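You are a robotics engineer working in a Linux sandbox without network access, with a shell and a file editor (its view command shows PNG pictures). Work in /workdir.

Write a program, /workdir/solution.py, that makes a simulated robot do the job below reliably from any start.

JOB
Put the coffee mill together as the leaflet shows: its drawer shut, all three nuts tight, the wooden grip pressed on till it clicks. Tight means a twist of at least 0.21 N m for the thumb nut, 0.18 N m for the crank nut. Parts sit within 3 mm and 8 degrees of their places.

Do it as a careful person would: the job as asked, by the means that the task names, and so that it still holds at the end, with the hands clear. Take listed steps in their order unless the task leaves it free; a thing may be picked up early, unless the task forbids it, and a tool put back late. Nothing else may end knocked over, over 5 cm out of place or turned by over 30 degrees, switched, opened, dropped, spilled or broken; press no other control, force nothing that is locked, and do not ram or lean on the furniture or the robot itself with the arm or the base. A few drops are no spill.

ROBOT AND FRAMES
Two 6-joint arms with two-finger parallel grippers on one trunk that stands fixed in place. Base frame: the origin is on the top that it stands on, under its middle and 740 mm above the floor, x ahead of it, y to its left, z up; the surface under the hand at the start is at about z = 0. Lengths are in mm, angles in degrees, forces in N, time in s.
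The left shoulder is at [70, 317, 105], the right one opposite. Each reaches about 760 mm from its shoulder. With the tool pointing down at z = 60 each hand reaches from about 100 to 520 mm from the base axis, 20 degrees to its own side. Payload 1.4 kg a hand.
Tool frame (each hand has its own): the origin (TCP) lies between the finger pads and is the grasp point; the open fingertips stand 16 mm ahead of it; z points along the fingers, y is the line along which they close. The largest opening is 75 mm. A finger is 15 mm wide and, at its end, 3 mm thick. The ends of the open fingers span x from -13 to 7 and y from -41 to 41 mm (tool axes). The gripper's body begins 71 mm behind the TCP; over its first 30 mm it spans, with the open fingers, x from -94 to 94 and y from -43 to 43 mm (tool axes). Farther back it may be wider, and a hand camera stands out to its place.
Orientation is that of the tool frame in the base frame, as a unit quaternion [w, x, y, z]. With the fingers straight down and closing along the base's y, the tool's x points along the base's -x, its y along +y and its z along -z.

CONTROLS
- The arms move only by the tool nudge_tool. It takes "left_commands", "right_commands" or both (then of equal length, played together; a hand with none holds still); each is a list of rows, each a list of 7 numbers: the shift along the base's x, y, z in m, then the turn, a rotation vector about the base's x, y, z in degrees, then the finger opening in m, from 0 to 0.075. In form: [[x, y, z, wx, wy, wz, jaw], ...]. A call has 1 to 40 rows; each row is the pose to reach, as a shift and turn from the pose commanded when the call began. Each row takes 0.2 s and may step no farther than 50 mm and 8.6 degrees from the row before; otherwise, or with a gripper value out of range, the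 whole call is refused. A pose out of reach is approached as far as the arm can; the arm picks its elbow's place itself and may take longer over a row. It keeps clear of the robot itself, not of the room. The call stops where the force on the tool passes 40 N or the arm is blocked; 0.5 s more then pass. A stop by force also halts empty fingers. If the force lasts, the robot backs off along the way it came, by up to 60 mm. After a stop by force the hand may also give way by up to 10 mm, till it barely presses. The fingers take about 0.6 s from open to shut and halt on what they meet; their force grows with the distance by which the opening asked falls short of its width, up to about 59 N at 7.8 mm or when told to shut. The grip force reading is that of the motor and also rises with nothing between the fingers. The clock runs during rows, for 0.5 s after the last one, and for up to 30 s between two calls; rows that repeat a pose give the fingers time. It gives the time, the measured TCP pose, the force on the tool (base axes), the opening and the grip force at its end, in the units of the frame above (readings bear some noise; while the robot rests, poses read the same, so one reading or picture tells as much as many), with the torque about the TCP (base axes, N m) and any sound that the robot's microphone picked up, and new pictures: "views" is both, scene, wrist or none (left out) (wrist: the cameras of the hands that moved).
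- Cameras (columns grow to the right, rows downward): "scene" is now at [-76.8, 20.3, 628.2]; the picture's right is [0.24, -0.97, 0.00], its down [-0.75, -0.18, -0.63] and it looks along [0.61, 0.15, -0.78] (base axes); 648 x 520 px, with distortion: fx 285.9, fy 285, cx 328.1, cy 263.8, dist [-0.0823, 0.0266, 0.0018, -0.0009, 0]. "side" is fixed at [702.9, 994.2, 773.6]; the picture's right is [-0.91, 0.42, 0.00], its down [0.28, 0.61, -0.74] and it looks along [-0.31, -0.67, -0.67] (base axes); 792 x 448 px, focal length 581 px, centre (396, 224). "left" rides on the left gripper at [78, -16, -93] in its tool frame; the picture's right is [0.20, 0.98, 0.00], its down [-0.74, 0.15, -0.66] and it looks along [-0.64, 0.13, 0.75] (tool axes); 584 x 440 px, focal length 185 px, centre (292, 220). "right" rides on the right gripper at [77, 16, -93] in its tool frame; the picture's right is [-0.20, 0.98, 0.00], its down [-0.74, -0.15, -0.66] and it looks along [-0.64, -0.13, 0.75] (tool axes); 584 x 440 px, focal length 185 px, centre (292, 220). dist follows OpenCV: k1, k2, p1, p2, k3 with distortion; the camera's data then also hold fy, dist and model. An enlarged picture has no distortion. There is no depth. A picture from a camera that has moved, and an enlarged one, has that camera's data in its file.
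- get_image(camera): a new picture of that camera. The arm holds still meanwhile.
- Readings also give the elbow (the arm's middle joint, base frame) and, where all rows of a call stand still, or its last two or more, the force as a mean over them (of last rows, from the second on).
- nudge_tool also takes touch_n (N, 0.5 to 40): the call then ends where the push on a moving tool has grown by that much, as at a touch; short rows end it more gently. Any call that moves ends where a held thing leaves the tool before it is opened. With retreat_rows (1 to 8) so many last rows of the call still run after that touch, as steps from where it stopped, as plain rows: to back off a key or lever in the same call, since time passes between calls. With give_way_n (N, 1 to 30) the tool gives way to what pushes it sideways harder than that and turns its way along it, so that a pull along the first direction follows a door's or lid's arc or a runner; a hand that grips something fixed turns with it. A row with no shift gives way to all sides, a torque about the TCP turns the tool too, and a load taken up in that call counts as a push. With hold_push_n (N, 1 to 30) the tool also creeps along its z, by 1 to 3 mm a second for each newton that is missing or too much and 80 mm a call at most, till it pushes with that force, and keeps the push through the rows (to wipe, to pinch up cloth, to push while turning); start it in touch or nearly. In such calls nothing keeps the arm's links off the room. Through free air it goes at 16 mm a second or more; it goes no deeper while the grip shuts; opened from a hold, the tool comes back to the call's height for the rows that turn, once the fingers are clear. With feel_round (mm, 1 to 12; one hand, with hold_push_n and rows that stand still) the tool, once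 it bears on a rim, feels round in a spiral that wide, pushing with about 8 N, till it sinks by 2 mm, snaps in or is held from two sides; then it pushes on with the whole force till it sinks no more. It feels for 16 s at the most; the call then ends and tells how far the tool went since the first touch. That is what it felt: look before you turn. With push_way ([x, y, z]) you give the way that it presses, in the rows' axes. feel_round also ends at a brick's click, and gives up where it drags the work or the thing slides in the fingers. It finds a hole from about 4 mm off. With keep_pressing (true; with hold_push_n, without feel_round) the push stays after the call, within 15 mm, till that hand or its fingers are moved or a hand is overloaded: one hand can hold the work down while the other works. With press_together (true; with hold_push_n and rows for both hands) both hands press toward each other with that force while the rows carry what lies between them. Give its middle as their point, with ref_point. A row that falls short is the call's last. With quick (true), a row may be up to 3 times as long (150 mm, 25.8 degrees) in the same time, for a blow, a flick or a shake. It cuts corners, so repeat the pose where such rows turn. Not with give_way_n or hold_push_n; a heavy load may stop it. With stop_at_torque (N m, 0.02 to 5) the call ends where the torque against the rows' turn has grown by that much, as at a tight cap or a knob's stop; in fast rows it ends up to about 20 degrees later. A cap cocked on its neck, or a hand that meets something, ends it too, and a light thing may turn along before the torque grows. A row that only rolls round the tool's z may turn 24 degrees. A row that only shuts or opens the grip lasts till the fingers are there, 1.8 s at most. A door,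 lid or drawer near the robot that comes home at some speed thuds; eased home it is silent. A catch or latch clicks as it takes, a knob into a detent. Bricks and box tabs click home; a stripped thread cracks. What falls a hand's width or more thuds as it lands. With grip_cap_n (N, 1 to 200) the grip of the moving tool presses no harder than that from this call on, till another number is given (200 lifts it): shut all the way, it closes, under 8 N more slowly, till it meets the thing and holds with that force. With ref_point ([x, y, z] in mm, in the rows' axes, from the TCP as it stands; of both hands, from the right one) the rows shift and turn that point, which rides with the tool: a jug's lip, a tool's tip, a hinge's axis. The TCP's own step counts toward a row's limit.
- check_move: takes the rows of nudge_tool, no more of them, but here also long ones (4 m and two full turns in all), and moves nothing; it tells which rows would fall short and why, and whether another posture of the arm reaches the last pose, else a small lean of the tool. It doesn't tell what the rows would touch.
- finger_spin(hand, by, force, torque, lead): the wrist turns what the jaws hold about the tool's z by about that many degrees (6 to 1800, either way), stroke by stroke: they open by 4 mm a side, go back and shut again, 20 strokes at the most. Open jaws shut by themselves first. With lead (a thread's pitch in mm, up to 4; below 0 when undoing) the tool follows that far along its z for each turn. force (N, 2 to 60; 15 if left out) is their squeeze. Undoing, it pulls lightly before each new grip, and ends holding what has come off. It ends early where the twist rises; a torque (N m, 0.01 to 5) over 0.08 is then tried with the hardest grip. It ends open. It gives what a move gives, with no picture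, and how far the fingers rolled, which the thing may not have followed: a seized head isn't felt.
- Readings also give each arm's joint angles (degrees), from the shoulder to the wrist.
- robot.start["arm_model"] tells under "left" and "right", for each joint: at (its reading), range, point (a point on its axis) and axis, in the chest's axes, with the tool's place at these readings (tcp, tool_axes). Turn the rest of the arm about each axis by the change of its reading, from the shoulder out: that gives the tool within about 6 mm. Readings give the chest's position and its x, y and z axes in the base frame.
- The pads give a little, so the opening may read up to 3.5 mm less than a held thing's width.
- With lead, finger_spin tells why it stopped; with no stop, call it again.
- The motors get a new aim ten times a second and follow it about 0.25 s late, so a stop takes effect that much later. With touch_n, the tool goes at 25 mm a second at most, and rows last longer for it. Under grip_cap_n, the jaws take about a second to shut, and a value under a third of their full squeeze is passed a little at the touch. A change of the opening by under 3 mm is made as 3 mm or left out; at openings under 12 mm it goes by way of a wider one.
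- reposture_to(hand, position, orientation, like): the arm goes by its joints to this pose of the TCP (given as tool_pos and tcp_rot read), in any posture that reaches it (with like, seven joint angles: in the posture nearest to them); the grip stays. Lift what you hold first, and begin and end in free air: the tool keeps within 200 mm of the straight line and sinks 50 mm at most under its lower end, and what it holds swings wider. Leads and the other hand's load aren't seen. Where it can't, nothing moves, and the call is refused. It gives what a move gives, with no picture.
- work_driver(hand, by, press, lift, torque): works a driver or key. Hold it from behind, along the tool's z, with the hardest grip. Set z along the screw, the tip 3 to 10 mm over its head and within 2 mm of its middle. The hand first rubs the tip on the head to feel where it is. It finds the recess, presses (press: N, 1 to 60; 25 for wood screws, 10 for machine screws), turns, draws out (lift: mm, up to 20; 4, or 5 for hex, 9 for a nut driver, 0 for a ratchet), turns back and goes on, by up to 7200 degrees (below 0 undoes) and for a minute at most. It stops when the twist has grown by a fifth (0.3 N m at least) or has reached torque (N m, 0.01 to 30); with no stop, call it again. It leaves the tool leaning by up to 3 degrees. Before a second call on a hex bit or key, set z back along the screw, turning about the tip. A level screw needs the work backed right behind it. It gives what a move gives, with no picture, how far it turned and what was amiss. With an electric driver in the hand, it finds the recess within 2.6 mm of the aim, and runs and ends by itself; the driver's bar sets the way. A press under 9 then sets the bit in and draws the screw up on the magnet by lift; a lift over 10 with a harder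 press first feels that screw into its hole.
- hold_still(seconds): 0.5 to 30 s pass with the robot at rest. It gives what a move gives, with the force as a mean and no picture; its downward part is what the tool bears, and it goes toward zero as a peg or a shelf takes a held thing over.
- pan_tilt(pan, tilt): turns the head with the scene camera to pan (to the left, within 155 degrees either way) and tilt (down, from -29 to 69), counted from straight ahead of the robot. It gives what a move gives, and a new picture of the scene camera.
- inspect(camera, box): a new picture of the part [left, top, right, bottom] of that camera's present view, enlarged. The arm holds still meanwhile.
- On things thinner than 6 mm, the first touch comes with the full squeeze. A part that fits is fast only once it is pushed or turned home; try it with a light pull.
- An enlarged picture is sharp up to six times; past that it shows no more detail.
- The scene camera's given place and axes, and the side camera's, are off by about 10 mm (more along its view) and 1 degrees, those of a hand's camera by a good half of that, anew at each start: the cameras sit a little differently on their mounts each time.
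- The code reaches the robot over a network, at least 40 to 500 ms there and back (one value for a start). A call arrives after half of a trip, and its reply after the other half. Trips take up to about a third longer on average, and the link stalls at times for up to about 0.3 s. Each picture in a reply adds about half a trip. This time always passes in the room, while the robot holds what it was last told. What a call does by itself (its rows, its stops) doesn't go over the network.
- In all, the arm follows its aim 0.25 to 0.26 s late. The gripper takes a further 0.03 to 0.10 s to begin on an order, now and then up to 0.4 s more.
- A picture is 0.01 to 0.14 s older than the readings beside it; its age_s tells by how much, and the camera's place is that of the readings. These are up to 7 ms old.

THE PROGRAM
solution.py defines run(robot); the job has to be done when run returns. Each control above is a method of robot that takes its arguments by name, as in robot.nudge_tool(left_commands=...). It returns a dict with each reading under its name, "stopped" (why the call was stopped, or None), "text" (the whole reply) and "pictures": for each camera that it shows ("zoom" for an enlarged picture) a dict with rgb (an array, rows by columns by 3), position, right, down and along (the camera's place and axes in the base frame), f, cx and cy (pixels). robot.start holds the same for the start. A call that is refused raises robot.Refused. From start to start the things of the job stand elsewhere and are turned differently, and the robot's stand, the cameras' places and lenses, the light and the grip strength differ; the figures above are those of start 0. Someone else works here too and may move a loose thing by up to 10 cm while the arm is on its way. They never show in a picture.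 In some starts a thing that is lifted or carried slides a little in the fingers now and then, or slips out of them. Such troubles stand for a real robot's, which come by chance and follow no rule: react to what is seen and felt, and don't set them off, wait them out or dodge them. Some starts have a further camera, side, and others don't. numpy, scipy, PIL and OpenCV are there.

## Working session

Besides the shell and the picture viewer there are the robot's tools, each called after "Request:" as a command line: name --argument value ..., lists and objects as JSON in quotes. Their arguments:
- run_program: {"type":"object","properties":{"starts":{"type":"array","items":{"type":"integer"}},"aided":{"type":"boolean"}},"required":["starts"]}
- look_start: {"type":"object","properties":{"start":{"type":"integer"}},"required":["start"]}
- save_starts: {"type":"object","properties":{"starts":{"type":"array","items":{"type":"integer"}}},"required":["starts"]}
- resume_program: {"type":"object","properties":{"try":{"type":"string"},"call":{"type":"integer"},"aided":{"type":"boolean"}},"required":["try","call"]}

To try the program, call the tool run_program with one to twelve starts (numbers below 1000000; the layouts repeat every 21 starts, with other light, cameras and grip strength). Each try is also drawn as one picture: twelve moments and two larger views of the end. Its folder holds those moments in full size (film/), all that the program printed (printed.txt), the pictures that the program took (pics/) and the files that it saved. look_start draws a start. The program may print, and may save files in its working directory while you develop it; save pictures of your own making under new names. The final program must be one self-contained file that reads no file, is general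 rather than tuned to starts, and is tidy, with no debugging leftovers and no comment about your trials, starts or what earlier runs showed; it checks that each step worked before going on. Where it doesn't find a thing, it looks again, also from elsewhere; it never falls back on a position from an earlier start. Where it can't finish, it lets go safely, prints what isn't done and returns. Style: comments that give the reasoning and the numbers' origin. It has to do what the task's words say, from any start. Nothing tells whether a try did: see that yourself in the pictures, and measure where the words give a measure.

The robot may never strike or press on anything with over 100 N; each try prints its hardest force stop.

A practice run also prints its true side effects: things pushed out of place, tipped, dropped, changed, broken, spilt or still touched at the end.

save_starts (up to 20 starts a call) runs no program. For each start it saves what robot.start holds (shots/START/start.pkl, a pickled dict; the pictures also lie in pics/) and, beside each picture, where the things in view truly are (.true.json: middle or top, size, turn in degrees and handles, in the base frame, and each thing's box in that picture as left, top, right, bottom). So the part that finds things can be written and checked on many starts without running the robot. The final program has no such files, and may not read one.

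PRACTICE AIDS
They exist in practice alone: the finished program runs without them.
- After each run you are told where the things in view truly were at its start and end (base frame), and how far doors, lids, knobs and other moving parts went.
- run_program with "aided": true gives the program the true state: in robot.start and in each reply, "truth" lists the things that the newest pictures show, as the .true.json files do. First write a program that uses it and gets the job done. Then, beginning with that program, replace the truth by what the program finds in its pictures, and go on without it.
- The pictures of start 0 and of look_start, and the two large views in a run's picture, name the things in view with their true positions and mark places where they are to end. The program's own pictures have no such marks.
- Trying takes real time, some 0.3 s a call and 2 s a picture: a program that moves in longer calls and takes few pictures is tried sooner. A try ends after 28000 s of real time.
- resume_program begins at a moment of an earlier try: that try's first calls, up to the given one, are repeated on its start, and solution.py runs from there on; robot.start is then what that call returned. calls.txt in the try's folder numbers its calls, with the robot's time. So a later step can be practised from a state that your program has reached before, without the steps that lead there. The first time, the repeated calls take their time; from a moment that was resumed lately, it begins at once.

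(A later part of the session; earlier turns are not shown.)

```bash
cd /workdir; ./lg 056_start203 "STEP 18" "reach_crank #978" -s | head -60; grep -n -E '^#(9[12][0-9]|95[5-9]|96[0-9]|97[0-3]) ' runs/056_start203/replies.txt | cut -c1-260; grep -n "GRIP" src/[a-k]*.py
```

```text
STEP 18 press the wooden grip on #907 1536s cpu 78 real 3080
 sight_seated v213 #909 crank arm scene 1.0 2.0 2.0 5.0 => fit(0.67 n433 s1.8 [ 0.3 -1.2 -1.2 0.7 -0.8 -6.7]) 
 > take_thing #909 1536s cpu 79 wooden grip way(left lean 75 w24 score 14 extra blk [])
 sight_loose v214 #912 wooden grip left => fit(0.71 n592 s3.1 [-1.8 -5.5 -3.1 1.3 0.1 1.1]) 
 sight_held v215 #917 left => fit(0.50 n547 s3.2 [-0.1 -0.2 -3.8 4.7 0.1 0.1]) 
 sight_held v216 #919 left => fit(0.47 n311 s0.3 [-0. 0. -0.1 0.1 0.1 -0. ]) 
 sight_case v217 #920 left 0.5 => None 
 sight_case v218 #921 left 0.5 => None 
 sight_case v219 #922 left 0.6 => None 
 sight_seated v221 #924 crank arm left 1.0 2.0 2.0 5.0 => fit(0.86 n471 s1.8 [-1.6 0.4 1.7 -0.2 1.3 0.5]) 
 > feel_in #924 1560s cpu 82 left
 sink #927 False [ 71.1 -4.9 209.3] -> [ 71.5 -3. 207.7] short 4.2 F [0.6, -1.0, 2.6]
 sink #931 False [ 71.4 -6.2 210.6] -> [ 71.3 -5.2 208.2] short 3.3 F [1.5, -0.9, 2.2]
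 sink #936 False [ 71.4 -3.8 210.8] -> [ 72.1 -1.9 208. ] short 2.6 F [-1.3, 0.5, 2.6]
 sink #939 False [ 71. -7.4 210.5] -> [ 71.7 -5.4 208.3] short 3.0 F [-0.1, 0.8, 2.4]
 sink #942 False [ 70. -6.1 211.9] -> [ 70.7 -4.4 208.4] short 2.9 F [-0.5, 0.9, 2.1]
 sink #945 False [ 72.4 -4.7 211.3] -> [ 73. -2.3 208.3] short 2.8 F [0.2, -1.3, 2.6]
 sink #948 False [ 70.2 -3.3 211.1] -> [ 70.7 -2. 208.2] short 2.7 F [1.5, -3.7, 3.9]
 sink #952 False [ 72.4 -6.5 211.6] -> [ 72.1 -6. 208.2] short 2.7 F [0.5, -1.8, 2.7]
 sink #955 False [ 71.9 -2. 211.2] -> [ 72.2 -0.8 208.3] short 2.8 F [-0.1, -1.1, 2.7]
 sink #961 True [ 70.2 -8.3 212.1] -> [ 70.7 -9.6 204.6] short -0.8 F [1.0, -0.6, 0.6]
 sink #962 True [ 70.7 -9.6 204.6] -> [ 71.4 -9.6 201.3] short -0.1 F [-0.8, 1.3, -0.2]
 sink #963 True [ 71.4 -9.6 201.3] -> [ 70.7 -8.5 196.9] short 0.5 F [-0.4, -0.3, 1.7]
 !! #964 1617s nudge_tool None ["left joints allow a turn about the tool's z of: [120.0, -110.0]", 'heard: thud']
 > reach_crank #966 1622s cpu 83 way(right lean 90 w48 score 16 extra blk [])
 sight_seated v222 #968 crank arm right 1.0 2.0 2.0 5.0 => fit(0.76 n300 s2.5 [ 2.4 1.5 -0.1 0.6 -1.4 7.1]) 
 TROUBLE #973 1635s the grip doesn't click home ['fit_grip']
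 sight_seated v225 #978 crank arm scene 1.0 2.0 2.0 5.0 => fit(0.80 n292 s1.7 [-0.1 -2. -1.9 -0.4 -0.6 -1. ]) 
910:#910 1540.5 [3087] nudge_tool [14] ["right joints allow a turn about the tool's z of: [140.0, -140.0]"] ('right', [240.0, -270.3, 260.7], [-0.2, 1.4, 1.6], 34.0, 0.2, [8.2, -37.8, 0.0, 103.3, 73.0, 88.9, 0.5])
911:#911 1546.0 [3092] nudge_tool [24] ["left joints allow a turn about the tool's z of: [210.0, -30.0]"] ('left', [492.4, 256.7, 63.8], [0.7, -0.7, 0.9], 40.2, 0.0, [-3.5, 37.5, 0.0, 70.7, 71.5, 81.0, 84.3])
912:#912 1546.0 [3093] inspect ['left', 4] [] None
913:#913 1548.8 [3096] nudge_tool [7] ["left joints allow a turn about the tool's z of: [210.0, -30.0]"] ('left', [490.2, 251.4, 20.2], [-1.0, 0.5, 0.8], 40.2, 0.1, [-3.0, 38.5, 0.0, 79.2, 62.1, 80.4, 86.7])
914:#914 1549.8 [3097] nudge_tool [2] ["left joints allow a turn about the tool's z of: [210.0, -30.0]"] ('left', [489.9, 250.3, 18.8], [-0.6, 0.2, 1.7], 40.2, 0.0, [-2.9, 38.5, 0.0, 79.5, 61.8, 80.4, 86.8])
915:#915 1551.1 [3098] nudge_tool [2] ["left joints allow a turn about the tool's z of: [210.0, -30.0]"] ('left', [489.8, 250.0, 18.0], [1.9, 1.0, 1.0], 25.5, 55.3, [-2.7, 38.5, 0.0, 79.6, 61.7, 80.7, 86.8])
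916:#916 1552.9 [3101] nudge_tool [6] ["left joints allow a turn about the tool's z of: [210.0, -30.0]"] ('left', [489.9, 251.1, 49.4], [-0.7, -0.8, -1.0], 25.5, 55.8, [-2.9, 37.0, 0.0, 74.8, 68.0, 80.7, 86.7])
917:#917 1552.9 [3102] inspect ['left', 4] [] None
918:#918 1560.4 [3114] nudge_tool [25] ["left joints allow a turn about the tool's z of: [120.0, -110.0]"] ('left', [315.5, 25.7, 236.3], [1.5, -0.3, 0.8], 25.5, 56.1, [52.1, -24.2, 0.0, 125.9, 7.4, 102.7, 4.4])
919:#919 1560.4 [3115] inspect ['left', 4] [] None
920:#920 1560.4 [3116] inspect ['left', 4] [] None
921:#921 1560.4 [3117] inspect ['left', 4] [] None
922:#922 1560.4 [3119] inspect ['left', 4] [] None
923:#923 1560.4 [3121] inspect ['scene', 4] [] None
924:#924 1560.4 [3122] inspect ['left', 4] [] None
925:#925 1564.6 [3125] nudge_tool [5] ["left joints allow a turn about the tool's z of: [120.0, -110.0]"] ('left', [315.3, 22.4, 227.0], [0.9, -1.7, 2.3], 25.5, 55.9, [52.5, -23.8, 0.0, 127.9, 4.8, 102.8, 4.1])
926:#926 1565.6 [3127] nudge_tool [2] ["left joints allow a turn about the tool's z of: [120.0, -110.0]"] ('left', [315.2, 22.6, 227.3], [1.4, -1.5, 2.5], 25.5, 55.9, [52.5, -23.9, 0.0, 127.9, 4.8, 102.8, 4.1])
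927:#927 1567.2 [3130] nudge_tool [4] ["left joints allow a turn about the tool's z of: [120.0, -110.0]"] ('left', [316.4, 21.4, 225.6], [0.6, -1.0, 2.6], 25.5, 55.6, [52.4, -24.0, 0.0, 129.4, 2.3, 102.6, 3.9])
928:#928 1568.5 [3133] nudge_tool [3] ["left joints allow a turn about the tool's z of: [120.0, -110.0]"] ('left', [315.1, 22.2, 231.6], [-0.3, -0.7, 0.7], 25.5, 55.7, [52.4, -24.0, 0.0, 127.3, 5.3, 102.3, 3.9])
929:#929 1570.0 [3134] nudge_tool [4] ["left joints allow a turn about the tool's z of: [120.0, -110.0]"] ('left', [313.5, 22.9, 227.7], [-0.9, 0.3, -0.8], 25.5, 56.3, [52.5, -24.3, 0.0, 128.0, 5.0, 102.3, 3.9])
955:#955 1605.5 [3201] nudge_tool [4] ["left joints allow a turn about the tool's z of: [120.0, -110.0]"] ('left', [317.8, 19.5, 226.2], [-0.1, -1.1, 2.7], 25.5, 56.4, [52.3, -23.3, 0.0, 128.5, 2.7, 102.4, 4.1])
956:#956 1606.8 [3204] nudge_tool [3] ["left joints allow a turn about the tool's z of: [120.0, -110.0]"] ('left', [317.4, 20.3, 231.5], [-1.3, 2.0, -3.3], 25.5, 56.1, [52.3, -23.4, 0.0, 127.0, 4.7, 102.2, 4.0])
957:#957 1608.5 [3206] nudge_tool [5] ["left joints allow a turn about the tool's z of: [120.0, -110.0]"] ('left', [311.8, 25.0, 228.0], [1.4, -1.2, 1.1], 25.5, 55.6, [52.6, -24.9, 0.0, 128.4, 5.2, 102.4, 4.1])
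958:#958 1609.5 [3208] nudge_tool [2] ["left joints allow a turn about the tool's z of: [120.0, -110.0]"] ('left', [312.5, 25.3, 228.4], [-0.3, -0.3, -2.4], 25.5, 56.5, [52.4, -24.9, 0.0, 128.3, 5.2, 102.4, 4.1])
959:#959 1610.6 [3209] nudge_tool [2] ["left joints allow a turn about the tool's z of: [120.0, -110.0]"] ('left', [313.4, 24.2, 231.2], [0.2, 2.9, -1.5], 25.5, 55.4, [52.7, -24.5, 0.0, 127.5, 5.7, 103.0, 4.2])
960:#960 1611.6 [3210] nudge_tool [2] ["left joints allow a turn about the tool's z of: [120.0, -110.0]"] ('left', [313.0, 25.4, 230.1], [1.6, -4.1, 2.5], 25.5, 56.2, [52.6, -24.8, 0.0, 127.9, 5.6, 102.9, 4.2])
961:#961 1613.3 [3212] nudge_tool [5] ["left joints allow a turn about the tool's z of: [120.0, -110.0]"] ('left', [311.7, 25.7, 222.6], [1.0, -0.6, 0.6], 25.5, 56.1, [52.7, -25.0, 0.0, 129.6, 4.2, 102.9, 4.2])
962:#962 1614.5 [3213] nudge_tool [3] ["left joints allow a turn about the tool's z of: [120.0, -110.0]"] ('left', [311.3, 25.1, 219.3], [-0.8, 1.3, -0.2], 25.5, 56.5, [52.8, -25.0, 0.0, 130.4, 3.3, 103.0, 4.3])
963:#963 1615.8 [3215] nudge_tool [3] ["left joints allow a turn about the tool's z of: [120.0, -110.0]"] ('left', [312.6, 25.0, 214.9], [-0.4, -0.3, 1.7], 25.5, 55.8, [52.7, -24.8, 0.0, 131.3, 2.1, 102.9, 4.3])
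964:#964 1617.0 [3218] nudge_tool [2] ["left joints allow a turn about the tool's z of: [120.0, -110.0]", 'heard: thud'] ('left', [312.5, 24.3, 214.4], [0.9, -0.3, -1.5], 33.5, 0.0, [52.7, -24.5, 0.0, 131.2, 2.2, 102.9, 4.3])
965:#965 1618.8 [3220] nudge_tool [6] ["left joints allow a turn about the tool's z of: [120.0, -110.0]"] ('left', [313.0, 24.4, 246.1], [-0.7, 1.1, -1.8], 33.5, 0.1, [52.6, -24.6, 0.0, 124.3, 8.8, 102.8, 4.3])
966:#966 1621.7 [3222] nudge_tool [11] ["left joints allow a turn about the tool's z of: [140.0, -140.0]"] ('left', [248.2, 264.5, 277.0], [0.0, -0.7, 0.5], 33.5, 0.1, [11.5, -39.0, 0.0, 102.5, 69.6, 90.9, 0.0])
967:#967 1625.8 [3225] nudge_tool [17] ["right joints allow a turn about the tool's z of: [20.0, -210.0]"] ('right', [316.9, -21.5, 193.0], [1.9, 0.9, 0.1], 74.8, 0.0, [25.3, -7.0, 0.0, 151.2, -50.7, 49.5, 90.5])
968:#968 1625.8 [3226] inspect ['right', 4] [] None
969:#969 1628.2 [3228] nudge_tool [7] ["right joints allow a turn about the tool's z of: [20.0, -210.0]"] ('right', [340.3, 10.2, 190.6], [-2.9, -2.0, 0.3], 74.8, 0.0, [29.0, 1.5, 0.0, 143.9, -51.9, 53.0, 90.6])
970:#970 1629.2 [3229] nudge_tool [2] ["right joints allow a turn about the tool's z of: [20.0, -210.0]"] ('right', [340.3, 10.2, 190.7], [-1.2, -1.8, 0.5], 74.8, 0.0, [29.0, 1.5, 0.0, 143.9, -51.9, 53.0, 90.6])
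971:#971 1631.3 [3238] nudge_tool [5] ["right joints allow a turn about the tool's z of: [20.0, -210.0]"] ('right', [340.6, 10.1, 182.7], [1.9, 1.7, -0.3], 27.5, 55.4, [29.1, 1.9, 0.0, 144.1, -50.6, 53.3, 90.2])
972:#972 1632.8 [3241] nudge_tool [2] ["right joints allow a turn about the tool's z of: [20.0, -210.0]"] ('right', [341.1, 10.5, 189.0], [1.4, -0.2, -0.2], 74.5, 0.0, [29.1, 1.8, 0.0, 144.0, -52.3, 53.4, 90.3])
973:#973 1634.7 [3242] nudge_tool [6] ["right joints allow a turn about the tool's z of: [20.0, -210.0]"] ('right', [326.7, -21.4, 191.6], [-2.9, -0.2, -1.1], 74.5, 0.0, [24.6, -4.5, 0.0, 149.7, -52.0, 48.9, 90.2])
src/c_parts.py:134:GRIP = Kind("wooden grip", lathe([(4, 10), (4.5, 0), (12, 0), (12, 20.1), (13.9, 26), (12.9, 33), (6.8, 38)], ["black"] + ["beech"] * 2 + ["oak"] * 3, False),
src/i_survey.py:7:WANTED = (LEAFLET, CASE, BLOCK, SPINDLE, DRAWER, HOPPER, CRANK, COVER, BURR, GRIND_RING, GRIP, THUMB_NUT, THUMB_NUT,
src/j_grasps.py:73:GRASPS[GRIP] = ([pinch_at(24, (0, 0, 10), lean) for lean in (55, 65, 75, 85, 100, 115, 130)]
src/j_grasps.py:83:          GRIP: [in_stance(GRIP.stances[0], pinch(38, 7, 12, lean, facing), 8) for lean in LEANS for facing in (90, 270)],
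src/j_grasps.py:89:    (LOCK_RING, 4, 26), (CRANK_NUT, 7, 27.4), (BURR, 10.5, 38.2), (GRIP, 13, 24))}
src/j_grasps.py:203:            GRIP: Fitting(188, [206], 1.4, 194)}
src/j_grasps.py:210:    T = flat(stud, 0, crank if kind in (CRANK, GRIP) else 0, FITTINGS[kind].seat)
src/j_grasps.py:211:    return T @ pose((CRANK_THROW, 0, 0)) if kind is GRIP else T
src/k_plan.py:157:        return self.crank_grasp_ways(C, crank, SQUEEZES, None) and self.fitting_ways(GRIP, C, crank=crank)
```

```bash
cd /workdir; cat src/h_bench.py; cat tmp/sv.py
```

```text
# --------------------------------------------------------------------------------------
# The bench: where the things are, and looking at them with the hand cameras.
# --------------------------------------------------------------------------------------

class Thing:
    """A part. It lies loose on the table, is held by an arm, or sits in the case."""

    def __init__(self, kind, T, bench):
        self.kind, self.bench, self.lying = kind, bench, T
        self.seat = self.holder = None          # its pose in the case's frame; the arm that holds it
        self.turned = 0.0                       # how far a nut has been screwed on
        self.doubt = 5.0                        # how far off its place on the table may be
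        self.faint = False                      # whether it was made out only poorly, or in part
        self.unsure = False                     # whether it is being looked for elsewhere, too
        self.tumbled = False                    # whether it may have come to rest in any of its stances

    def placed(self, x=None):
        """Its pose under a state of the calibration."""
        bearings = self.bench.bearings
        if self.holder:
            return bearings.tool(self.holder.side, self.holder.q, x) @ self.holder.hold
        if self.kind is CASE and self in self.bench.things:
            return bearings.case(x)
        return self.lying if self.seat is None else bearings.case(x) @ self.seat

    T = property(placed)

    @property
    def middle(self):
        return apply(self.T, self.kind.middle)

    @property
    def loose(self):
        """Whether it may be picked up and put aside."""
        return self.seat is None and not self.holder and not self.in_block and self.kind not in (CASE, BLOCK, LEAFLET)

    @property
    def in_block(self):
        return self.kind is SPINDLE and self.seat is None and not self.holder and tilt_of(self.lying) < 20

    @property
    def slides(self):
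        """Whether it would stay where it is pushed, and not roll on."""
        return self.loose and not on_its_side(self.lying)

    @property
    def toppled(self):
        return self.loose and self.kind.stance(self.lying) > 0

    def blocks(self):
        if tilt_of(self.T) < 20:
            return placed_blocks(self.kind.blocks, flat(*self.T[:2, 3], yaw_of(self.T), self.T[2, 3]))
        # Tipped over, it takes up the box that holds it.
        frame = flat(*self.middle[:2], heading(self.T[:3, 2]))
        points = apply(inv(frame) @ self.T, self.kind.mesh.points)
        return placed_blocks([slab(*np.c_[points.min(0), points.max(0)].ravel())], frame)


def on_its_side(T):
    return bool(abs(T[2, 2]) < 0.7)


def rocking(kind, T):
    """On its side, the hopper rolls till a lug meets the table, and the spindle may show any face."""
    return spread(0, (0, 0, 10 * (kind in (HOPPER, SPINDLE) and on_its_side(T))), T)


def levelled(kind, T, rough):
    """A fitted pose, turned about its middle till it lies as the rough one does."""
    about, axis = apply(rough, kind.middle), 2 * on_its_side(rough)
    turn = heading(T[:3, axis]) - heading(rough[:3, axis]) if kind.period or axis else 0
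    return shifted(turned(rough, turn * Z, about), apply(T, kind.middle) - about)


def set_like(kind, T, rough):
    """A pose, levelled and put as low as the rough one."""
    T = levelled(kind, T, rough)
    return shifted(T, (rough - T)[2, 3] * Z)


def on_the_table(view, kind, T, rough):
    """A fitted pose, levelled and moved along the line of sight till it is as low as the rough one."""
    eye, middle = view.camera[:3, 3], apply(T, kind.middle)
    return shifted(levelled(kind, T, rough), (middle - eye) * (apply(rough, kind.middle) - middle)[2] / (middle - eye)[2])


class Bench(Rig):
    def __init__(self, robot):
        super().__init__(robot)
        self.things = []
        self.table_tints = {name: table_tint(View(picture)) for name, picture in self.lenses.items()}
        self.shunned = []                   # (side, tool pose, cost) of ways that were barred or went wrong
        self.front_evidence = 0.0           # how much better the case has fitted than its mirror image

    def surroundings(self):
        """Blocks to keep out of, besides the things."""
        return []

    def the(self, kind):
        return next(thing for thing in self.things if thing.kind is kind)

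    def arm_balls(self, side, q, gap):
        """A whole arm, more coarsely."""
        links, T = link_balls(side, q)
        hand = hand_balls(gap, self.bearings.mount(side)[:3, 3])[::-3]
        return np.vstack([links, np.c_[apply(T, hand[:, :3]), hand[:, 3] + 5]])

    def room(self, arm, skip=(), extra=()):
        other = arm.other
        blocks = [thing.blocks() for thing in self.things if thing not in skip and thing is not arm.held]
        room = Room(arm.side, self.bearings, blocks + list(extra), self.arm_balls(other.side, other.true_q, other.gap), self.surroundings())
        room.barred = arm.barred
        return room

    def travel(self, arm, T, jaw=None, pace=1.0):
        """Go to a pose by a path that keeps clear of everything."""
        load = None
        if arm.held:
            load = balls_of(arm.held.kind)
            load[:, :3] = apply(arm.hold, load[:, :3])
        goal = solve_arm(arm.side, T)
        path = None if goal is None else self.room(arm).path(arm.true_q, goal, arm.gap if jaw is None else max(arm.gap, jaw), load)
        if path is None:
            raise Trouble("there is no free path")
        arm.follow(path, pace, jaw, rest=1)

    def others_than(self, *things, near=None):
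        """The meshes that may hide something near a point."""
        return [(other.kind.mesh, other.T) for other in self.things
                if other not in things and norm((other.middle - near)[:2]) < 140 + other.kind.radius]

    def look(self, name, points=None, around=0.0):
        return self.blank_arms(super().look(name, points, around))

    def look_at(self, thing, name, around):
        return self.look(name, apply(thing.T, thing.kind.mesh.points), max(around, thing.kind.margin))

    def blank_arms(self, view):
        for side, arm in self.arms.items():
            links, T = link_balls(side, arm.true_q)
            hand = hand_balls(arm.gap, self.bearings.mount(side)[:3, 3])
            hand[:, :3] = apply(T, hand[:, :3])
            for balls in (links[:5], links[4:6], links[5:10]) + (() if side == view.name else (links[9:], hand[:-8], hand[-8:])):
                fill(view.blind, view, (balls[:, None, :3] + balls[:, 3:, None] * SPHERE).reshape(-1, 3), grow=4)
        return view

    def colours(self, view, without=(), fixtures=FIXTURES):
        """A view's colours, with the robot and the known things covered."""
        colours = Colours(view, self.table_tints[view.name])
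        for mesh in view.hiders:
            fill(colours.covered, view, apply(view.camera, mesh.points), mesh.faces, 1.5)
        for mesh in fixtures:
            fill(colours.covered, view, mesh.points, grow=5)
        for thing in self.things:
            if thing not in without:
                self.cover(colours, thing)
        return colours

    @staticmethod
    def cover(colours, thing):
        mesh = thing.kind.mesh
        if thing.kind is LEAFLET:
            fill(colours.covered, colours.view, apply(thing.T, np.vstack([mesh.points, [(-210, 195, 0), (210, 195, 0)]])), grow=8)
        else:
            fill(colours.covered, colours.view, apply(thing.T, mesh.points), mesh.faces, 3.5)

    def spare(self, name, thing):
        """Millimetres to leave around a thing so that it is surely in an enlarged picture."""
        doubt = self.bearings.doubt(Viewpoint(name, self.given(name), self.bearings), thing.placed, thing.middle)
        return 4 + 3 * math.sqrt(np.trace(doubt[:3, :3]) / 3)

    def sight_case(self, name, least=0.45, parts=()):
        """Learn from a picture of the case, taken as one with these of its parts. Gives the fit, or None."""
        case = self.the(CASE)
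        view = self.look_at(case, name, self.spare(name, case))
        others = self.others_than(case, *parts, near=case.middle)
        mesh = join([CASE.mesh] + [part.kind.mesh.at(part.seat) for part in parts]) if parts else CASE.mesh
        fit = self.bearings.learn(view, mesh, self.bearings.case, others, least=least)
        if fit and self.front_evidence < 0.5 and not any(thing.seat is not None for thing in self.things):
            # Only the plinth, the label and the drawer's opening tell its front from its back.
            both = [refine([view], CASE.mesh, fit.T @ flat(0, 0, turn), spread(0.5, 0.2), case.middle, others) for turn in (0, 180)]
            self.front_evidence += both[0].cover - both[1].cover
            if self.front_evidence < 0:
                self.bearings.x[Bearings.PLACE[2]] += 180
                self.front_evidence *= -1
        return fit

    def sight_fingers(self, arm):
        """Learn the camera's mount from a picture of the fingers."""
        tips = [(x, y * (arm.gap / 2 + 8), z) for x, z in ((0, 15), (0, -35), (-35, -30)) for y in (-1, 1)]
        view = self.look(arm.side, apply(arm.T, tips), 14)
        view.hiders = []
        return self.bearings.learn(view, finger_mesh(arm.gap), lambda x: self.bearings.tool(arm.side, view.given, x),
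                                   noise=spread(0.5, 0.3), least=0.6)

    def sight_loose(self, thing, name):
        """Fit a thing on the table about where it is thought to be. Gives the view and the fit, or None.
        Only a hand's camera gets near enough to tell a nut that is upside down."""
        kind, T, any_stance = thing.kind, thing.T, thing.tumbled and name != "scene"
        view = self.look_at(thing, name, self.spare(name, thing) + 2.5 * thing.doubt)
        colours, others = self.colours(view, [thing], ()), self.others_than(thing, near=thing.middle)
        blurred = self.bearings.doubt(view, thing.placed, thing.middle)

        def fitted(guess, prior):
            # Far from the case, a hand may be up to 5 mm higher or lower than the calibration has it.
            fits = [locate(view, kind.mesh, guess, prior + rocking(kind, guess) + spread((0, 0, up), (up / 8, up / 8, 0)), apply(guess, kind.middle),
                           others, (0, -8, 8) if on_its_side(guess) else (0,), 4, restarts=6) for up in ((0.3,) if name == "scene" else (0.8, 4))]
            return fits[-1] if fits[-1].cover > fits[0].cover + 0.06 or fits[0].strain > 4 else fits[0]

        def guesses():
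            yield T, blurred + spread((thing.doubt, thing.doubt, 0), (0.2, 0.2, 1.5 * thing.doubt))
            # Failing that, its colours show where to begin.
            for blob in colours.blobs()[:4] if thing.loose else ():
                if colours.area(kind.paint, blob) > 0.15 * kind.paint_area:
                    for stance in kind.stances if any_stance else [kind.stances[kind.stance(T)]]:
                        for _, guess in colours.guess(kind, stance, blob)[:2]:
                            yield guess, blurred / 4 + spread((2, 2, 1), (0.2, 0.2, 6))

        found = []
        for guess, prior in guesses():
            fit = fitted(guess, prior)
            # Standing up, the spindle is too thin to show a colour.
            agreement = 1 if thing.in_block else colours.agreement(kind.mesh, fit.T)[0][0]
            if fit.cover > 0.4 and fit.strain < 6 and agreement > 0.3:
                found.append((fit.cover + agreement + 0.03 * (guess is T), guess, fit))
                if not any_stance:
                    break
        if not found:
            return None
        _, thing.lying, fit = max(found, key=lambda option: option[0])
        return view, fit

    def sight_seated(self, thing, name, shift, turn):
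        """Fit a part that is on the mill, allowing it so much play. Gives the fit, or None."""
        kind = thing.kind
        view = self.look_at(thing, name, 8 + 2.5 * np.max(shift))
        pivot = thing.T[:3, 3]
        prior = self.bearings.doubt(view, thing.placed, pivot) + spread(shift, turn, self.bearings.case()) + spread(0.7, 0.2)
        fit = locate(view, kind.mesh, thing.T, prior, pivot, self.others_than(thing, near=thing.middle), tries=4, restarts=6)
        return fit if fit.cover > 0.4 and fit.count > 40 and fit.strain < 5 else None

    def sight_spindle(self, name):
        """The spindle leans by up to 5 degrees, most of all under the crank. Gives its top as the
        rings and the hub around it show it, or None."""
        stack = [thing for thing in self.things if thing.kind in (SPINDLE, GRIND_RING, LOCK_RING, CRANK) and thing.seat is not None]
        C = self.bearings.case()
        mesh = join([SPINDLE_END] + [(CRANK_HUB if thing.kind is CRANK else thing.kind.mesh).at(pose((0, 0, FITTINGS[thing.kind].seat)))
                                     for thing in stack if thing.kind is not SPINDLE])
        view, foot = self.look(name, apply(C, mesh.points), 25), apply(C, (0, 0, SPINDLE_FOOT))
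        prior = self.bearings.doubt(view, self.bearings.case, foot) + spread(1.2, (1.2, 1.2, 0))
        fit = locate(view, mesh, C, prior, foot, self.others_than(*stack, near=foot), tries=4, restarts=8)
        return apply(fit.T, (0, 0, SPINDLE_TOP)) if fit.cover > 0.4 and fit.strain < 5 else None

    def sight_held(self, arm, slip=1.0, tilt=3.0):
        """Measure how the thing sits in the fingers. The pads fix its sideways place, but it
        may have slid on them or turned about the line on which they close."""
        thing = arm.held
        view = self.look_at(thing, arm.side, 4 + 4 * slip)
        prior = spread((0.15 * slip, 0.6, 1.5 * slip), (1.0, tilt * slip, 1.5), rz(heading(arm.T[:3, 1]) - 90))
        fit = locate(view, thing.kind.mesh, thing.T, prior, apply(arm.T, (0, 0, 8)), self.others_than(thing, near=thing.middle),
                     tries=3, restarts=6)
        if fit.cover < 0.4:
            return None
        arm.hold = inv(arm.T) @ fit.T
        return fit

    def sight_tilt(self, arm):
        """A hand's own camera hardly tells whether a thin rod tilts toward it, so another one is asked."""
        thing, pivot, closing = arm.held, apply(arm.T, (0, 0, 8)), arm.T[:3, 1]
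        for name in ("scene", arm.other.side):
            view = self.look_at(thing, name, 12)
            prior = self.bearings.doubt(view, thing.placed, pivot) + spread(1.0, (0.3, 3, 0.3), rz(heading(closing) - 90))
            fit = locate(view, thing.kind.mesh, thing.T, prior, pivot, self.others_than(thing, near=thing.middle), tries=4, restarts=4)
            if fit.cover > 0.5 and closing @ fit.covariance[3:, 3:] @ closing < 1:
                arm.hold = inv(arm.T) @ turned(thing.T, closing * (fit.step[3:] @ closing), pivot)
                self.sight_held(arm, tilt=0.3)
                return fit
        return None
"""sv.py cols scale gain kinds(comma, substring; - for none; prefix ! = true pose) run:1,2 ..."""
from tmp.fake import *
from dev import draw,grid,loadview
K={k.name:k for k in g.values() if isinstance(k,Kind)}
def tp(t):
    k,off=NAMES[t['name']]; return k,flat(*t['centre'][:2],t['yaw'],t['foot_top_z'][0])@pose((*off,0))
if __name__=='__main__':
    cols,scale,gain,kinds=int(sys.argv[1]),float(sys.argv[2]),float(sys.argv[3]),sys.argv[4]; ims=[]
    for a in sys.argv[5:]:
        run,ids=a.split(':')
        for i in ids.split(','):
            v=loadview(g,f'runs/{run}/v{int(i):03d}.pkl')
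            th=[tp(t) for t in v.d['truth'] if t['name'] in NAMES] if kinds[0]=='!' else [(K[n],T) for n,T in v.d['things']]
            im=draw(g,v,[(k.mesh,T) for k,T in th if any(w in k.name for w in kinds.lstrip('!').split(','))],scale,gain=gain)
            cv2.putText(im,f'{run[4:]}:{i}',(4,14),0,0.5,(255,255,0),1); ims.append(im)
    grid(ims,cols)
```

```bash
cd /workdir; ./py tmp/sv.py 3 0.8 1.3 crank,grip 056_start203:215,216,221,213,222,220; sed -n 60,95p src/j_grasps.py; sed -n 170,217p src/j_grasps.py; sed -n 125,140p src/c_parts.py
```

```text
    (WASHER, (19, 1.5, 6)), (CONE, (24, 1.5, 4)), (SLEEVE, (18, 8, 14)), (THUMB_NUT, (28.8, 5, 8)), (COVER, (58, 8.5, 7)),
    (GRIND_RING, (37, 2, 9)), (LOCK_RING, (26, 1.5, 6)), (CRANK_NUT, (27.4, 4, 10)), (BURR, (35.4, 10, 10)))}
GRASPS[COVER].append(pinch(58, 10, 4, 50, cost=2))
GRASPS[BURR].append(pinch(35.4, 13, 6, 51, cost=2))
GRASPS[SPINDLE] = clear_of(SPINDLE, [pinch(6, low, 25, lean, cost=abs(lean - 35) / 10) for low in (52, 72) for lean in (-10, 10, 25, 40, 55, 70)], 3)
# Should it come to lie on the table, the hand has to lean back to get it upright into the case.
GRASPS[SPINDLE] += [in_stance(SPINDLE.stances[0], pinch(6, 1.5, 9, lean), 12) for lean in (-35, -28, -20, -10)]
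GRASPS[HOPPER] = clear_of(HOPPER, [pinch(57, low, depth, lean, facing, cost=cost) for facing in range(0, 180, 15) for low, depth, leans, cost in (
    (25, 20, (15, 35, 45, 54), 0), (35, 20, (0, 45, 59), 1), (46, 9, (64,), 3)) for lean in leans])
GRASPS[CRANK] = clear_of(CRANK, [pinch(14, 1.5, 8, lean, facing, (32, 0)) for facing in (0, 180) for lean in LEANS]
                         + [pinch(23.8, 2.5, 10, lean, facing, cost=3) for facing in ROUND for lean in (0, 35, 46)]
                         + [pinch(8, 13, 12, lean, facing, (CRANK_THROW, 0), 9) for facing in ROUND for lean in (20, 50)])
# The grip lies on its side, so the lean on the mill is that on the table and 85 more.
GRASPS[GRIP] = ([pinch_at(24, (0, 0, 10), lean) for lean in (55, 65, 75, 85, 100, 115, 130)]
                + [pinch_at(24, (0, 0, 10), -lean, 180) for lean in (50, 65, 80, 95, 115)])
# The drawer goes in held across its box or, less firmly, by its front: 7.5 mm thick, and 11.3 below the box's rim.
GRASPS[DRAWER] = clear_of(DRAWER, [pinch(55, 18, 15, lean, facing, (0, y), y / 10) for lean in (-20, 0, 20, 35, 45, 52)
                                   for facing in (90, 270) for y in (14, 24, 34, 46)]
                          + [pinch(9.5, 37, 6, lean, facing, (0, -3.8), 6) for lean in (-15, 0, 15, 30, 45, 57) for facing in (0, 180)])
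# Grasps that only serve to put a part elsewhere: the drawer by whichever end is in reach, the grip by its ends.
SHIFTS = {DRAWER: clear_of(DRAWER, [pinch(55, 24, 10, lean, facing, (0, y), 7) for lean in (45, 55) for facing in (90, 270) for y in (60, 82)]
                           + [pinch(width, low, 7, lean, facing + turn, point, 12) for lean in (45, 55) for turn in (0, 180) for width, low, facing, point in (
                               (9.5, 34, 0, (-22, -2.5)), (9.5, 34, 0, (22, -2.5)), (3.4, 26, 0, (0, 94.3)), (18.5, 19, 90, (0, -24)))]),
          GRIP: [in_stance(GRIP.stances[0], pinch(38, 7, 12, lean, facing), 8) for lean in LEANS for facing in (90, 270)],
          SPINDLE: [in_stance(SPINDLE.stances[0], pinch(6, 1.5, 9, lean, facing, (x, 0)), 12 + abs(x) / 10)
                    for lean in (-20, 0, 20, 35, 47) for facing in (0, 180) for x in (-35, 0, 45)]}
# Where a part that has fallen over is pinched to right it, and its width there. The hopper and the crank have one for each stance.
WAISTS = {kind: [((0, 0, height), width)] for kind, height, width in (
    (WASHER, 4, 19), (CONE, 6, 24), (SLEEVE, 13.5, 18), (THUMB_NUT, 9.3, 28.8), (COVER, 11.5, 58), (GRIND_RING, 6, 37),
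    (LOCK_RING, 4, 26), (CRANK_NUT, 7, 27.4), (BURR, 10.5, 38.2), (GRIP, 13, 24))}
WAISTS[HOPPER] = [((0, 0, 38), 57), ((0, 0, 49), 57)]
WAISTS[CRANK] = [((CRANK_THROW, 0, 21), 8)] * 2 + [((32, 0, 5), 14)]
# It is shut by the knob: pinched, or else pushed with the side of the shut fingers.
DRAWER_SHUTS = (clear_of(DRAWER, [pinch(18.5, 19, 8, lean, facing, (0, -24)) for lean in (-25, -12, 0, 15, 40, 52) for facing in (90, 270)])
                + [Grasp(0, pinch(0, 17, 10, lean, facing, (0, -33.5)).tool, 6, 0) for lean in (-15, 0, 20, 35, 48) for facing in (0, 180)])
# The case can't be lifted. It is slid, pinched between the burr's recess and the top's edge.


def backed_off(T, distance):
    """The pose from which the tool comes in: between straight above and straight behind."""
    return shifted(T, distance * unit(2 * Z - T[:3, 2]))


class Fitting:
    """How a part goes on; all heights are those of its bottom. It ends at `seat`, may catch at the
    `gates` unless it is within `capture` mm, and is let go at `release`. Where its turn matters,
    a miss is also answered with the `twists`."""

    def __init__(self, seat, gates, capture, release=None, twists=(0,), hover=None):
        self.seat, self.gates, self.capture, self.twists = seat, gates, capture, twists
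        self.release = seat if release is None else release
        self.hover = gates[0] + 12 if hover is None else hover


SPINDLE_TOP, SQUARE_END = SPINDLE_FOOT + SPINDLE_LENGTH, SPINDLE_FOOT + SQUARE_TOP
DRAWER_SEAT = pose((0, -54.9, 14))
# The first three rings slide the last of their way, since the hand can't follow them down the spindle.
FITTINGS = {BURR: Fitting(HEX_FLOOR, [CASE_TOP], 1.3, twists=(0, 0, 3, -3)),
            SPINDLE: Fitting(SPINDLE_FOOT, [HEX_FLOOR], 1.3, hover=114),
            WASHER: Fitting(85, [SPINDLE_TOP, SQUARE_END], 3, 140),
            CONE: Fitting(93, [SPINDLE_TOP, SQUARE_END], 3, 140),
            SLEEVE: Fitting(115, [SPINDLE_TOP, SQUARE_END], 3, 162),
            HOPPER: Fitting(CASE_TOP, [STUD_TOP], 1.6, twists=(0, 0, 1.5, -1.5, 0, 3, -3), hover=SPINDLE_TOP + 8),
            THUMB_NUT: Fitting(94.6, [STUD_TOP], 1.5, 102.3),
            COVER: Fitting(142, [SPINDLE_TOP, SQUARE_END, 147.3], 2.5),
            GRIND_RING: Fitting(158, [SPINDLE_TOP, SQUARE_END], 3, 159.5),
            LOCK_RING: Fitting(170, [SPINDLE_TOP, SQUARE_END], 3, 171.5),
            CRANK: Fitting(178, [SPINDLE_TOP, SQUARE_END], 1.2, twists=(0, 0, 14, -14, 30, -30)),
            CRANK_NUT: Fitting(191.4, [SPINDLE_TOP], 1.5, 198),
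            GRIP: Fitting(188, [206], 1.4, 194)}


def seat_of(kind, crank=0.0, stud=0.0):
    """A part's place in the case's frame, when the crank points that way."""
    if kind is DRAWER:
        return DRAWER_SEAT
    T = flat(stud, 0, crank if kind in (CRANK, GRIP) else 0, FITTINGS[kind].seat)
    return T @ pose((CRANK_THROW, 0, 0)) if kind is GRIP else T


def mill_blocks(C, before, crank=0.0):
    """The case at C with the parts that go on before this one. The thumb nuts hide beside the hopper."""
    kinds = itertools.takewhile(lambda kind: kind is not before, [DRAWER, *FITTINGS])
    return [placed_blocks(CASE.blocks, C)] + [placed_blocks(kind.blocks, C @ seat_of(kind, crank)) for kind in kinds if kind is not THUMB_NUT]
THUMB_NUT = Kind("thumb nut", lathe([(8, 0), (8, 4.8), (14.4, 4.8), (14.4, 13.8), (4.4, 13.8), (4.4, 0)], ["brass"] + ["black"] * 4 + ["brass"]),
                 margin=50, stances=(UPRIGHT, ON_EDGE, UPSIDE_DOWN))
COVER = Kind("hopper cover", lathe([(23.7, 0), (23.7, 7), (29, 7), (29, 16), (4.8, 16), (4.8, 0)], "black"), stances=(UPRIGHT, ON_EDGE, UPSIDE_DOWN))
GRIND_RING = Kind("grind ring", ring(18.5, 12, "brass"), stances=(UPRIGHT, ON_EDGE))
LOCK_RING = Kind("lock ring", ring(13, 8, "blue"), stances=(UPRIGHT, ON_EDGE))
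CRANK = Kind("crank arm", crank_mesh(), [post(12, 0, 14), slab(0, CRANK_THROW, -7, 7, 0, 10), post(11, 0, 10, CRANK_THROW), post(4, 10, 28, CRANK_THROW)],
             360, stances=(UPRIGHT, ON_SIDE, (90, -90), (170, 180)))
CRANK_NUT = Kind("crank nut", lathe([(3.3, 10), (3.3, 0.5), (13.7, 0.5), (13.7, 13), (12.95, 14.3), (10.2, 17.3), (7, 19.1), (2, 20)], ["black"] + ["steel"] * 6, False),
                 margin=60, stances=(UPRIGHT, ON_EDGE, UPSIDE_DOWN))
GRIP = Kind("wooden grip", lathe([(4, 10), (4.5, 0), (12, 0), (12, 20.1), (13.9, 26), (12.9, 33), (6.8, 38)], ["black"] + ["beech"] * 2 + ["oak"] * 3, False),
            stances=((85.5, 0), UPRIGHT, UPSIDE_DOWN))
CRANK_HUB = lathe([(11.9, 0), (11.9, 13.6)], "iron", False)
SPINDLE_END = lathe([(3, SPINDLE_FOOT + SQUARE_TOP), (3, SPINDLE_FOOT + SPINDLE_LENGTH - 0.8), (2.2, SPINDLE_FOOT + SPINDLE_LENGTH)], "steel", False, 24)

# --------------------------------------------------------------------------------------
# The hand, in the tool frame. A finger is a plate that widens and thickens toward its root.
```

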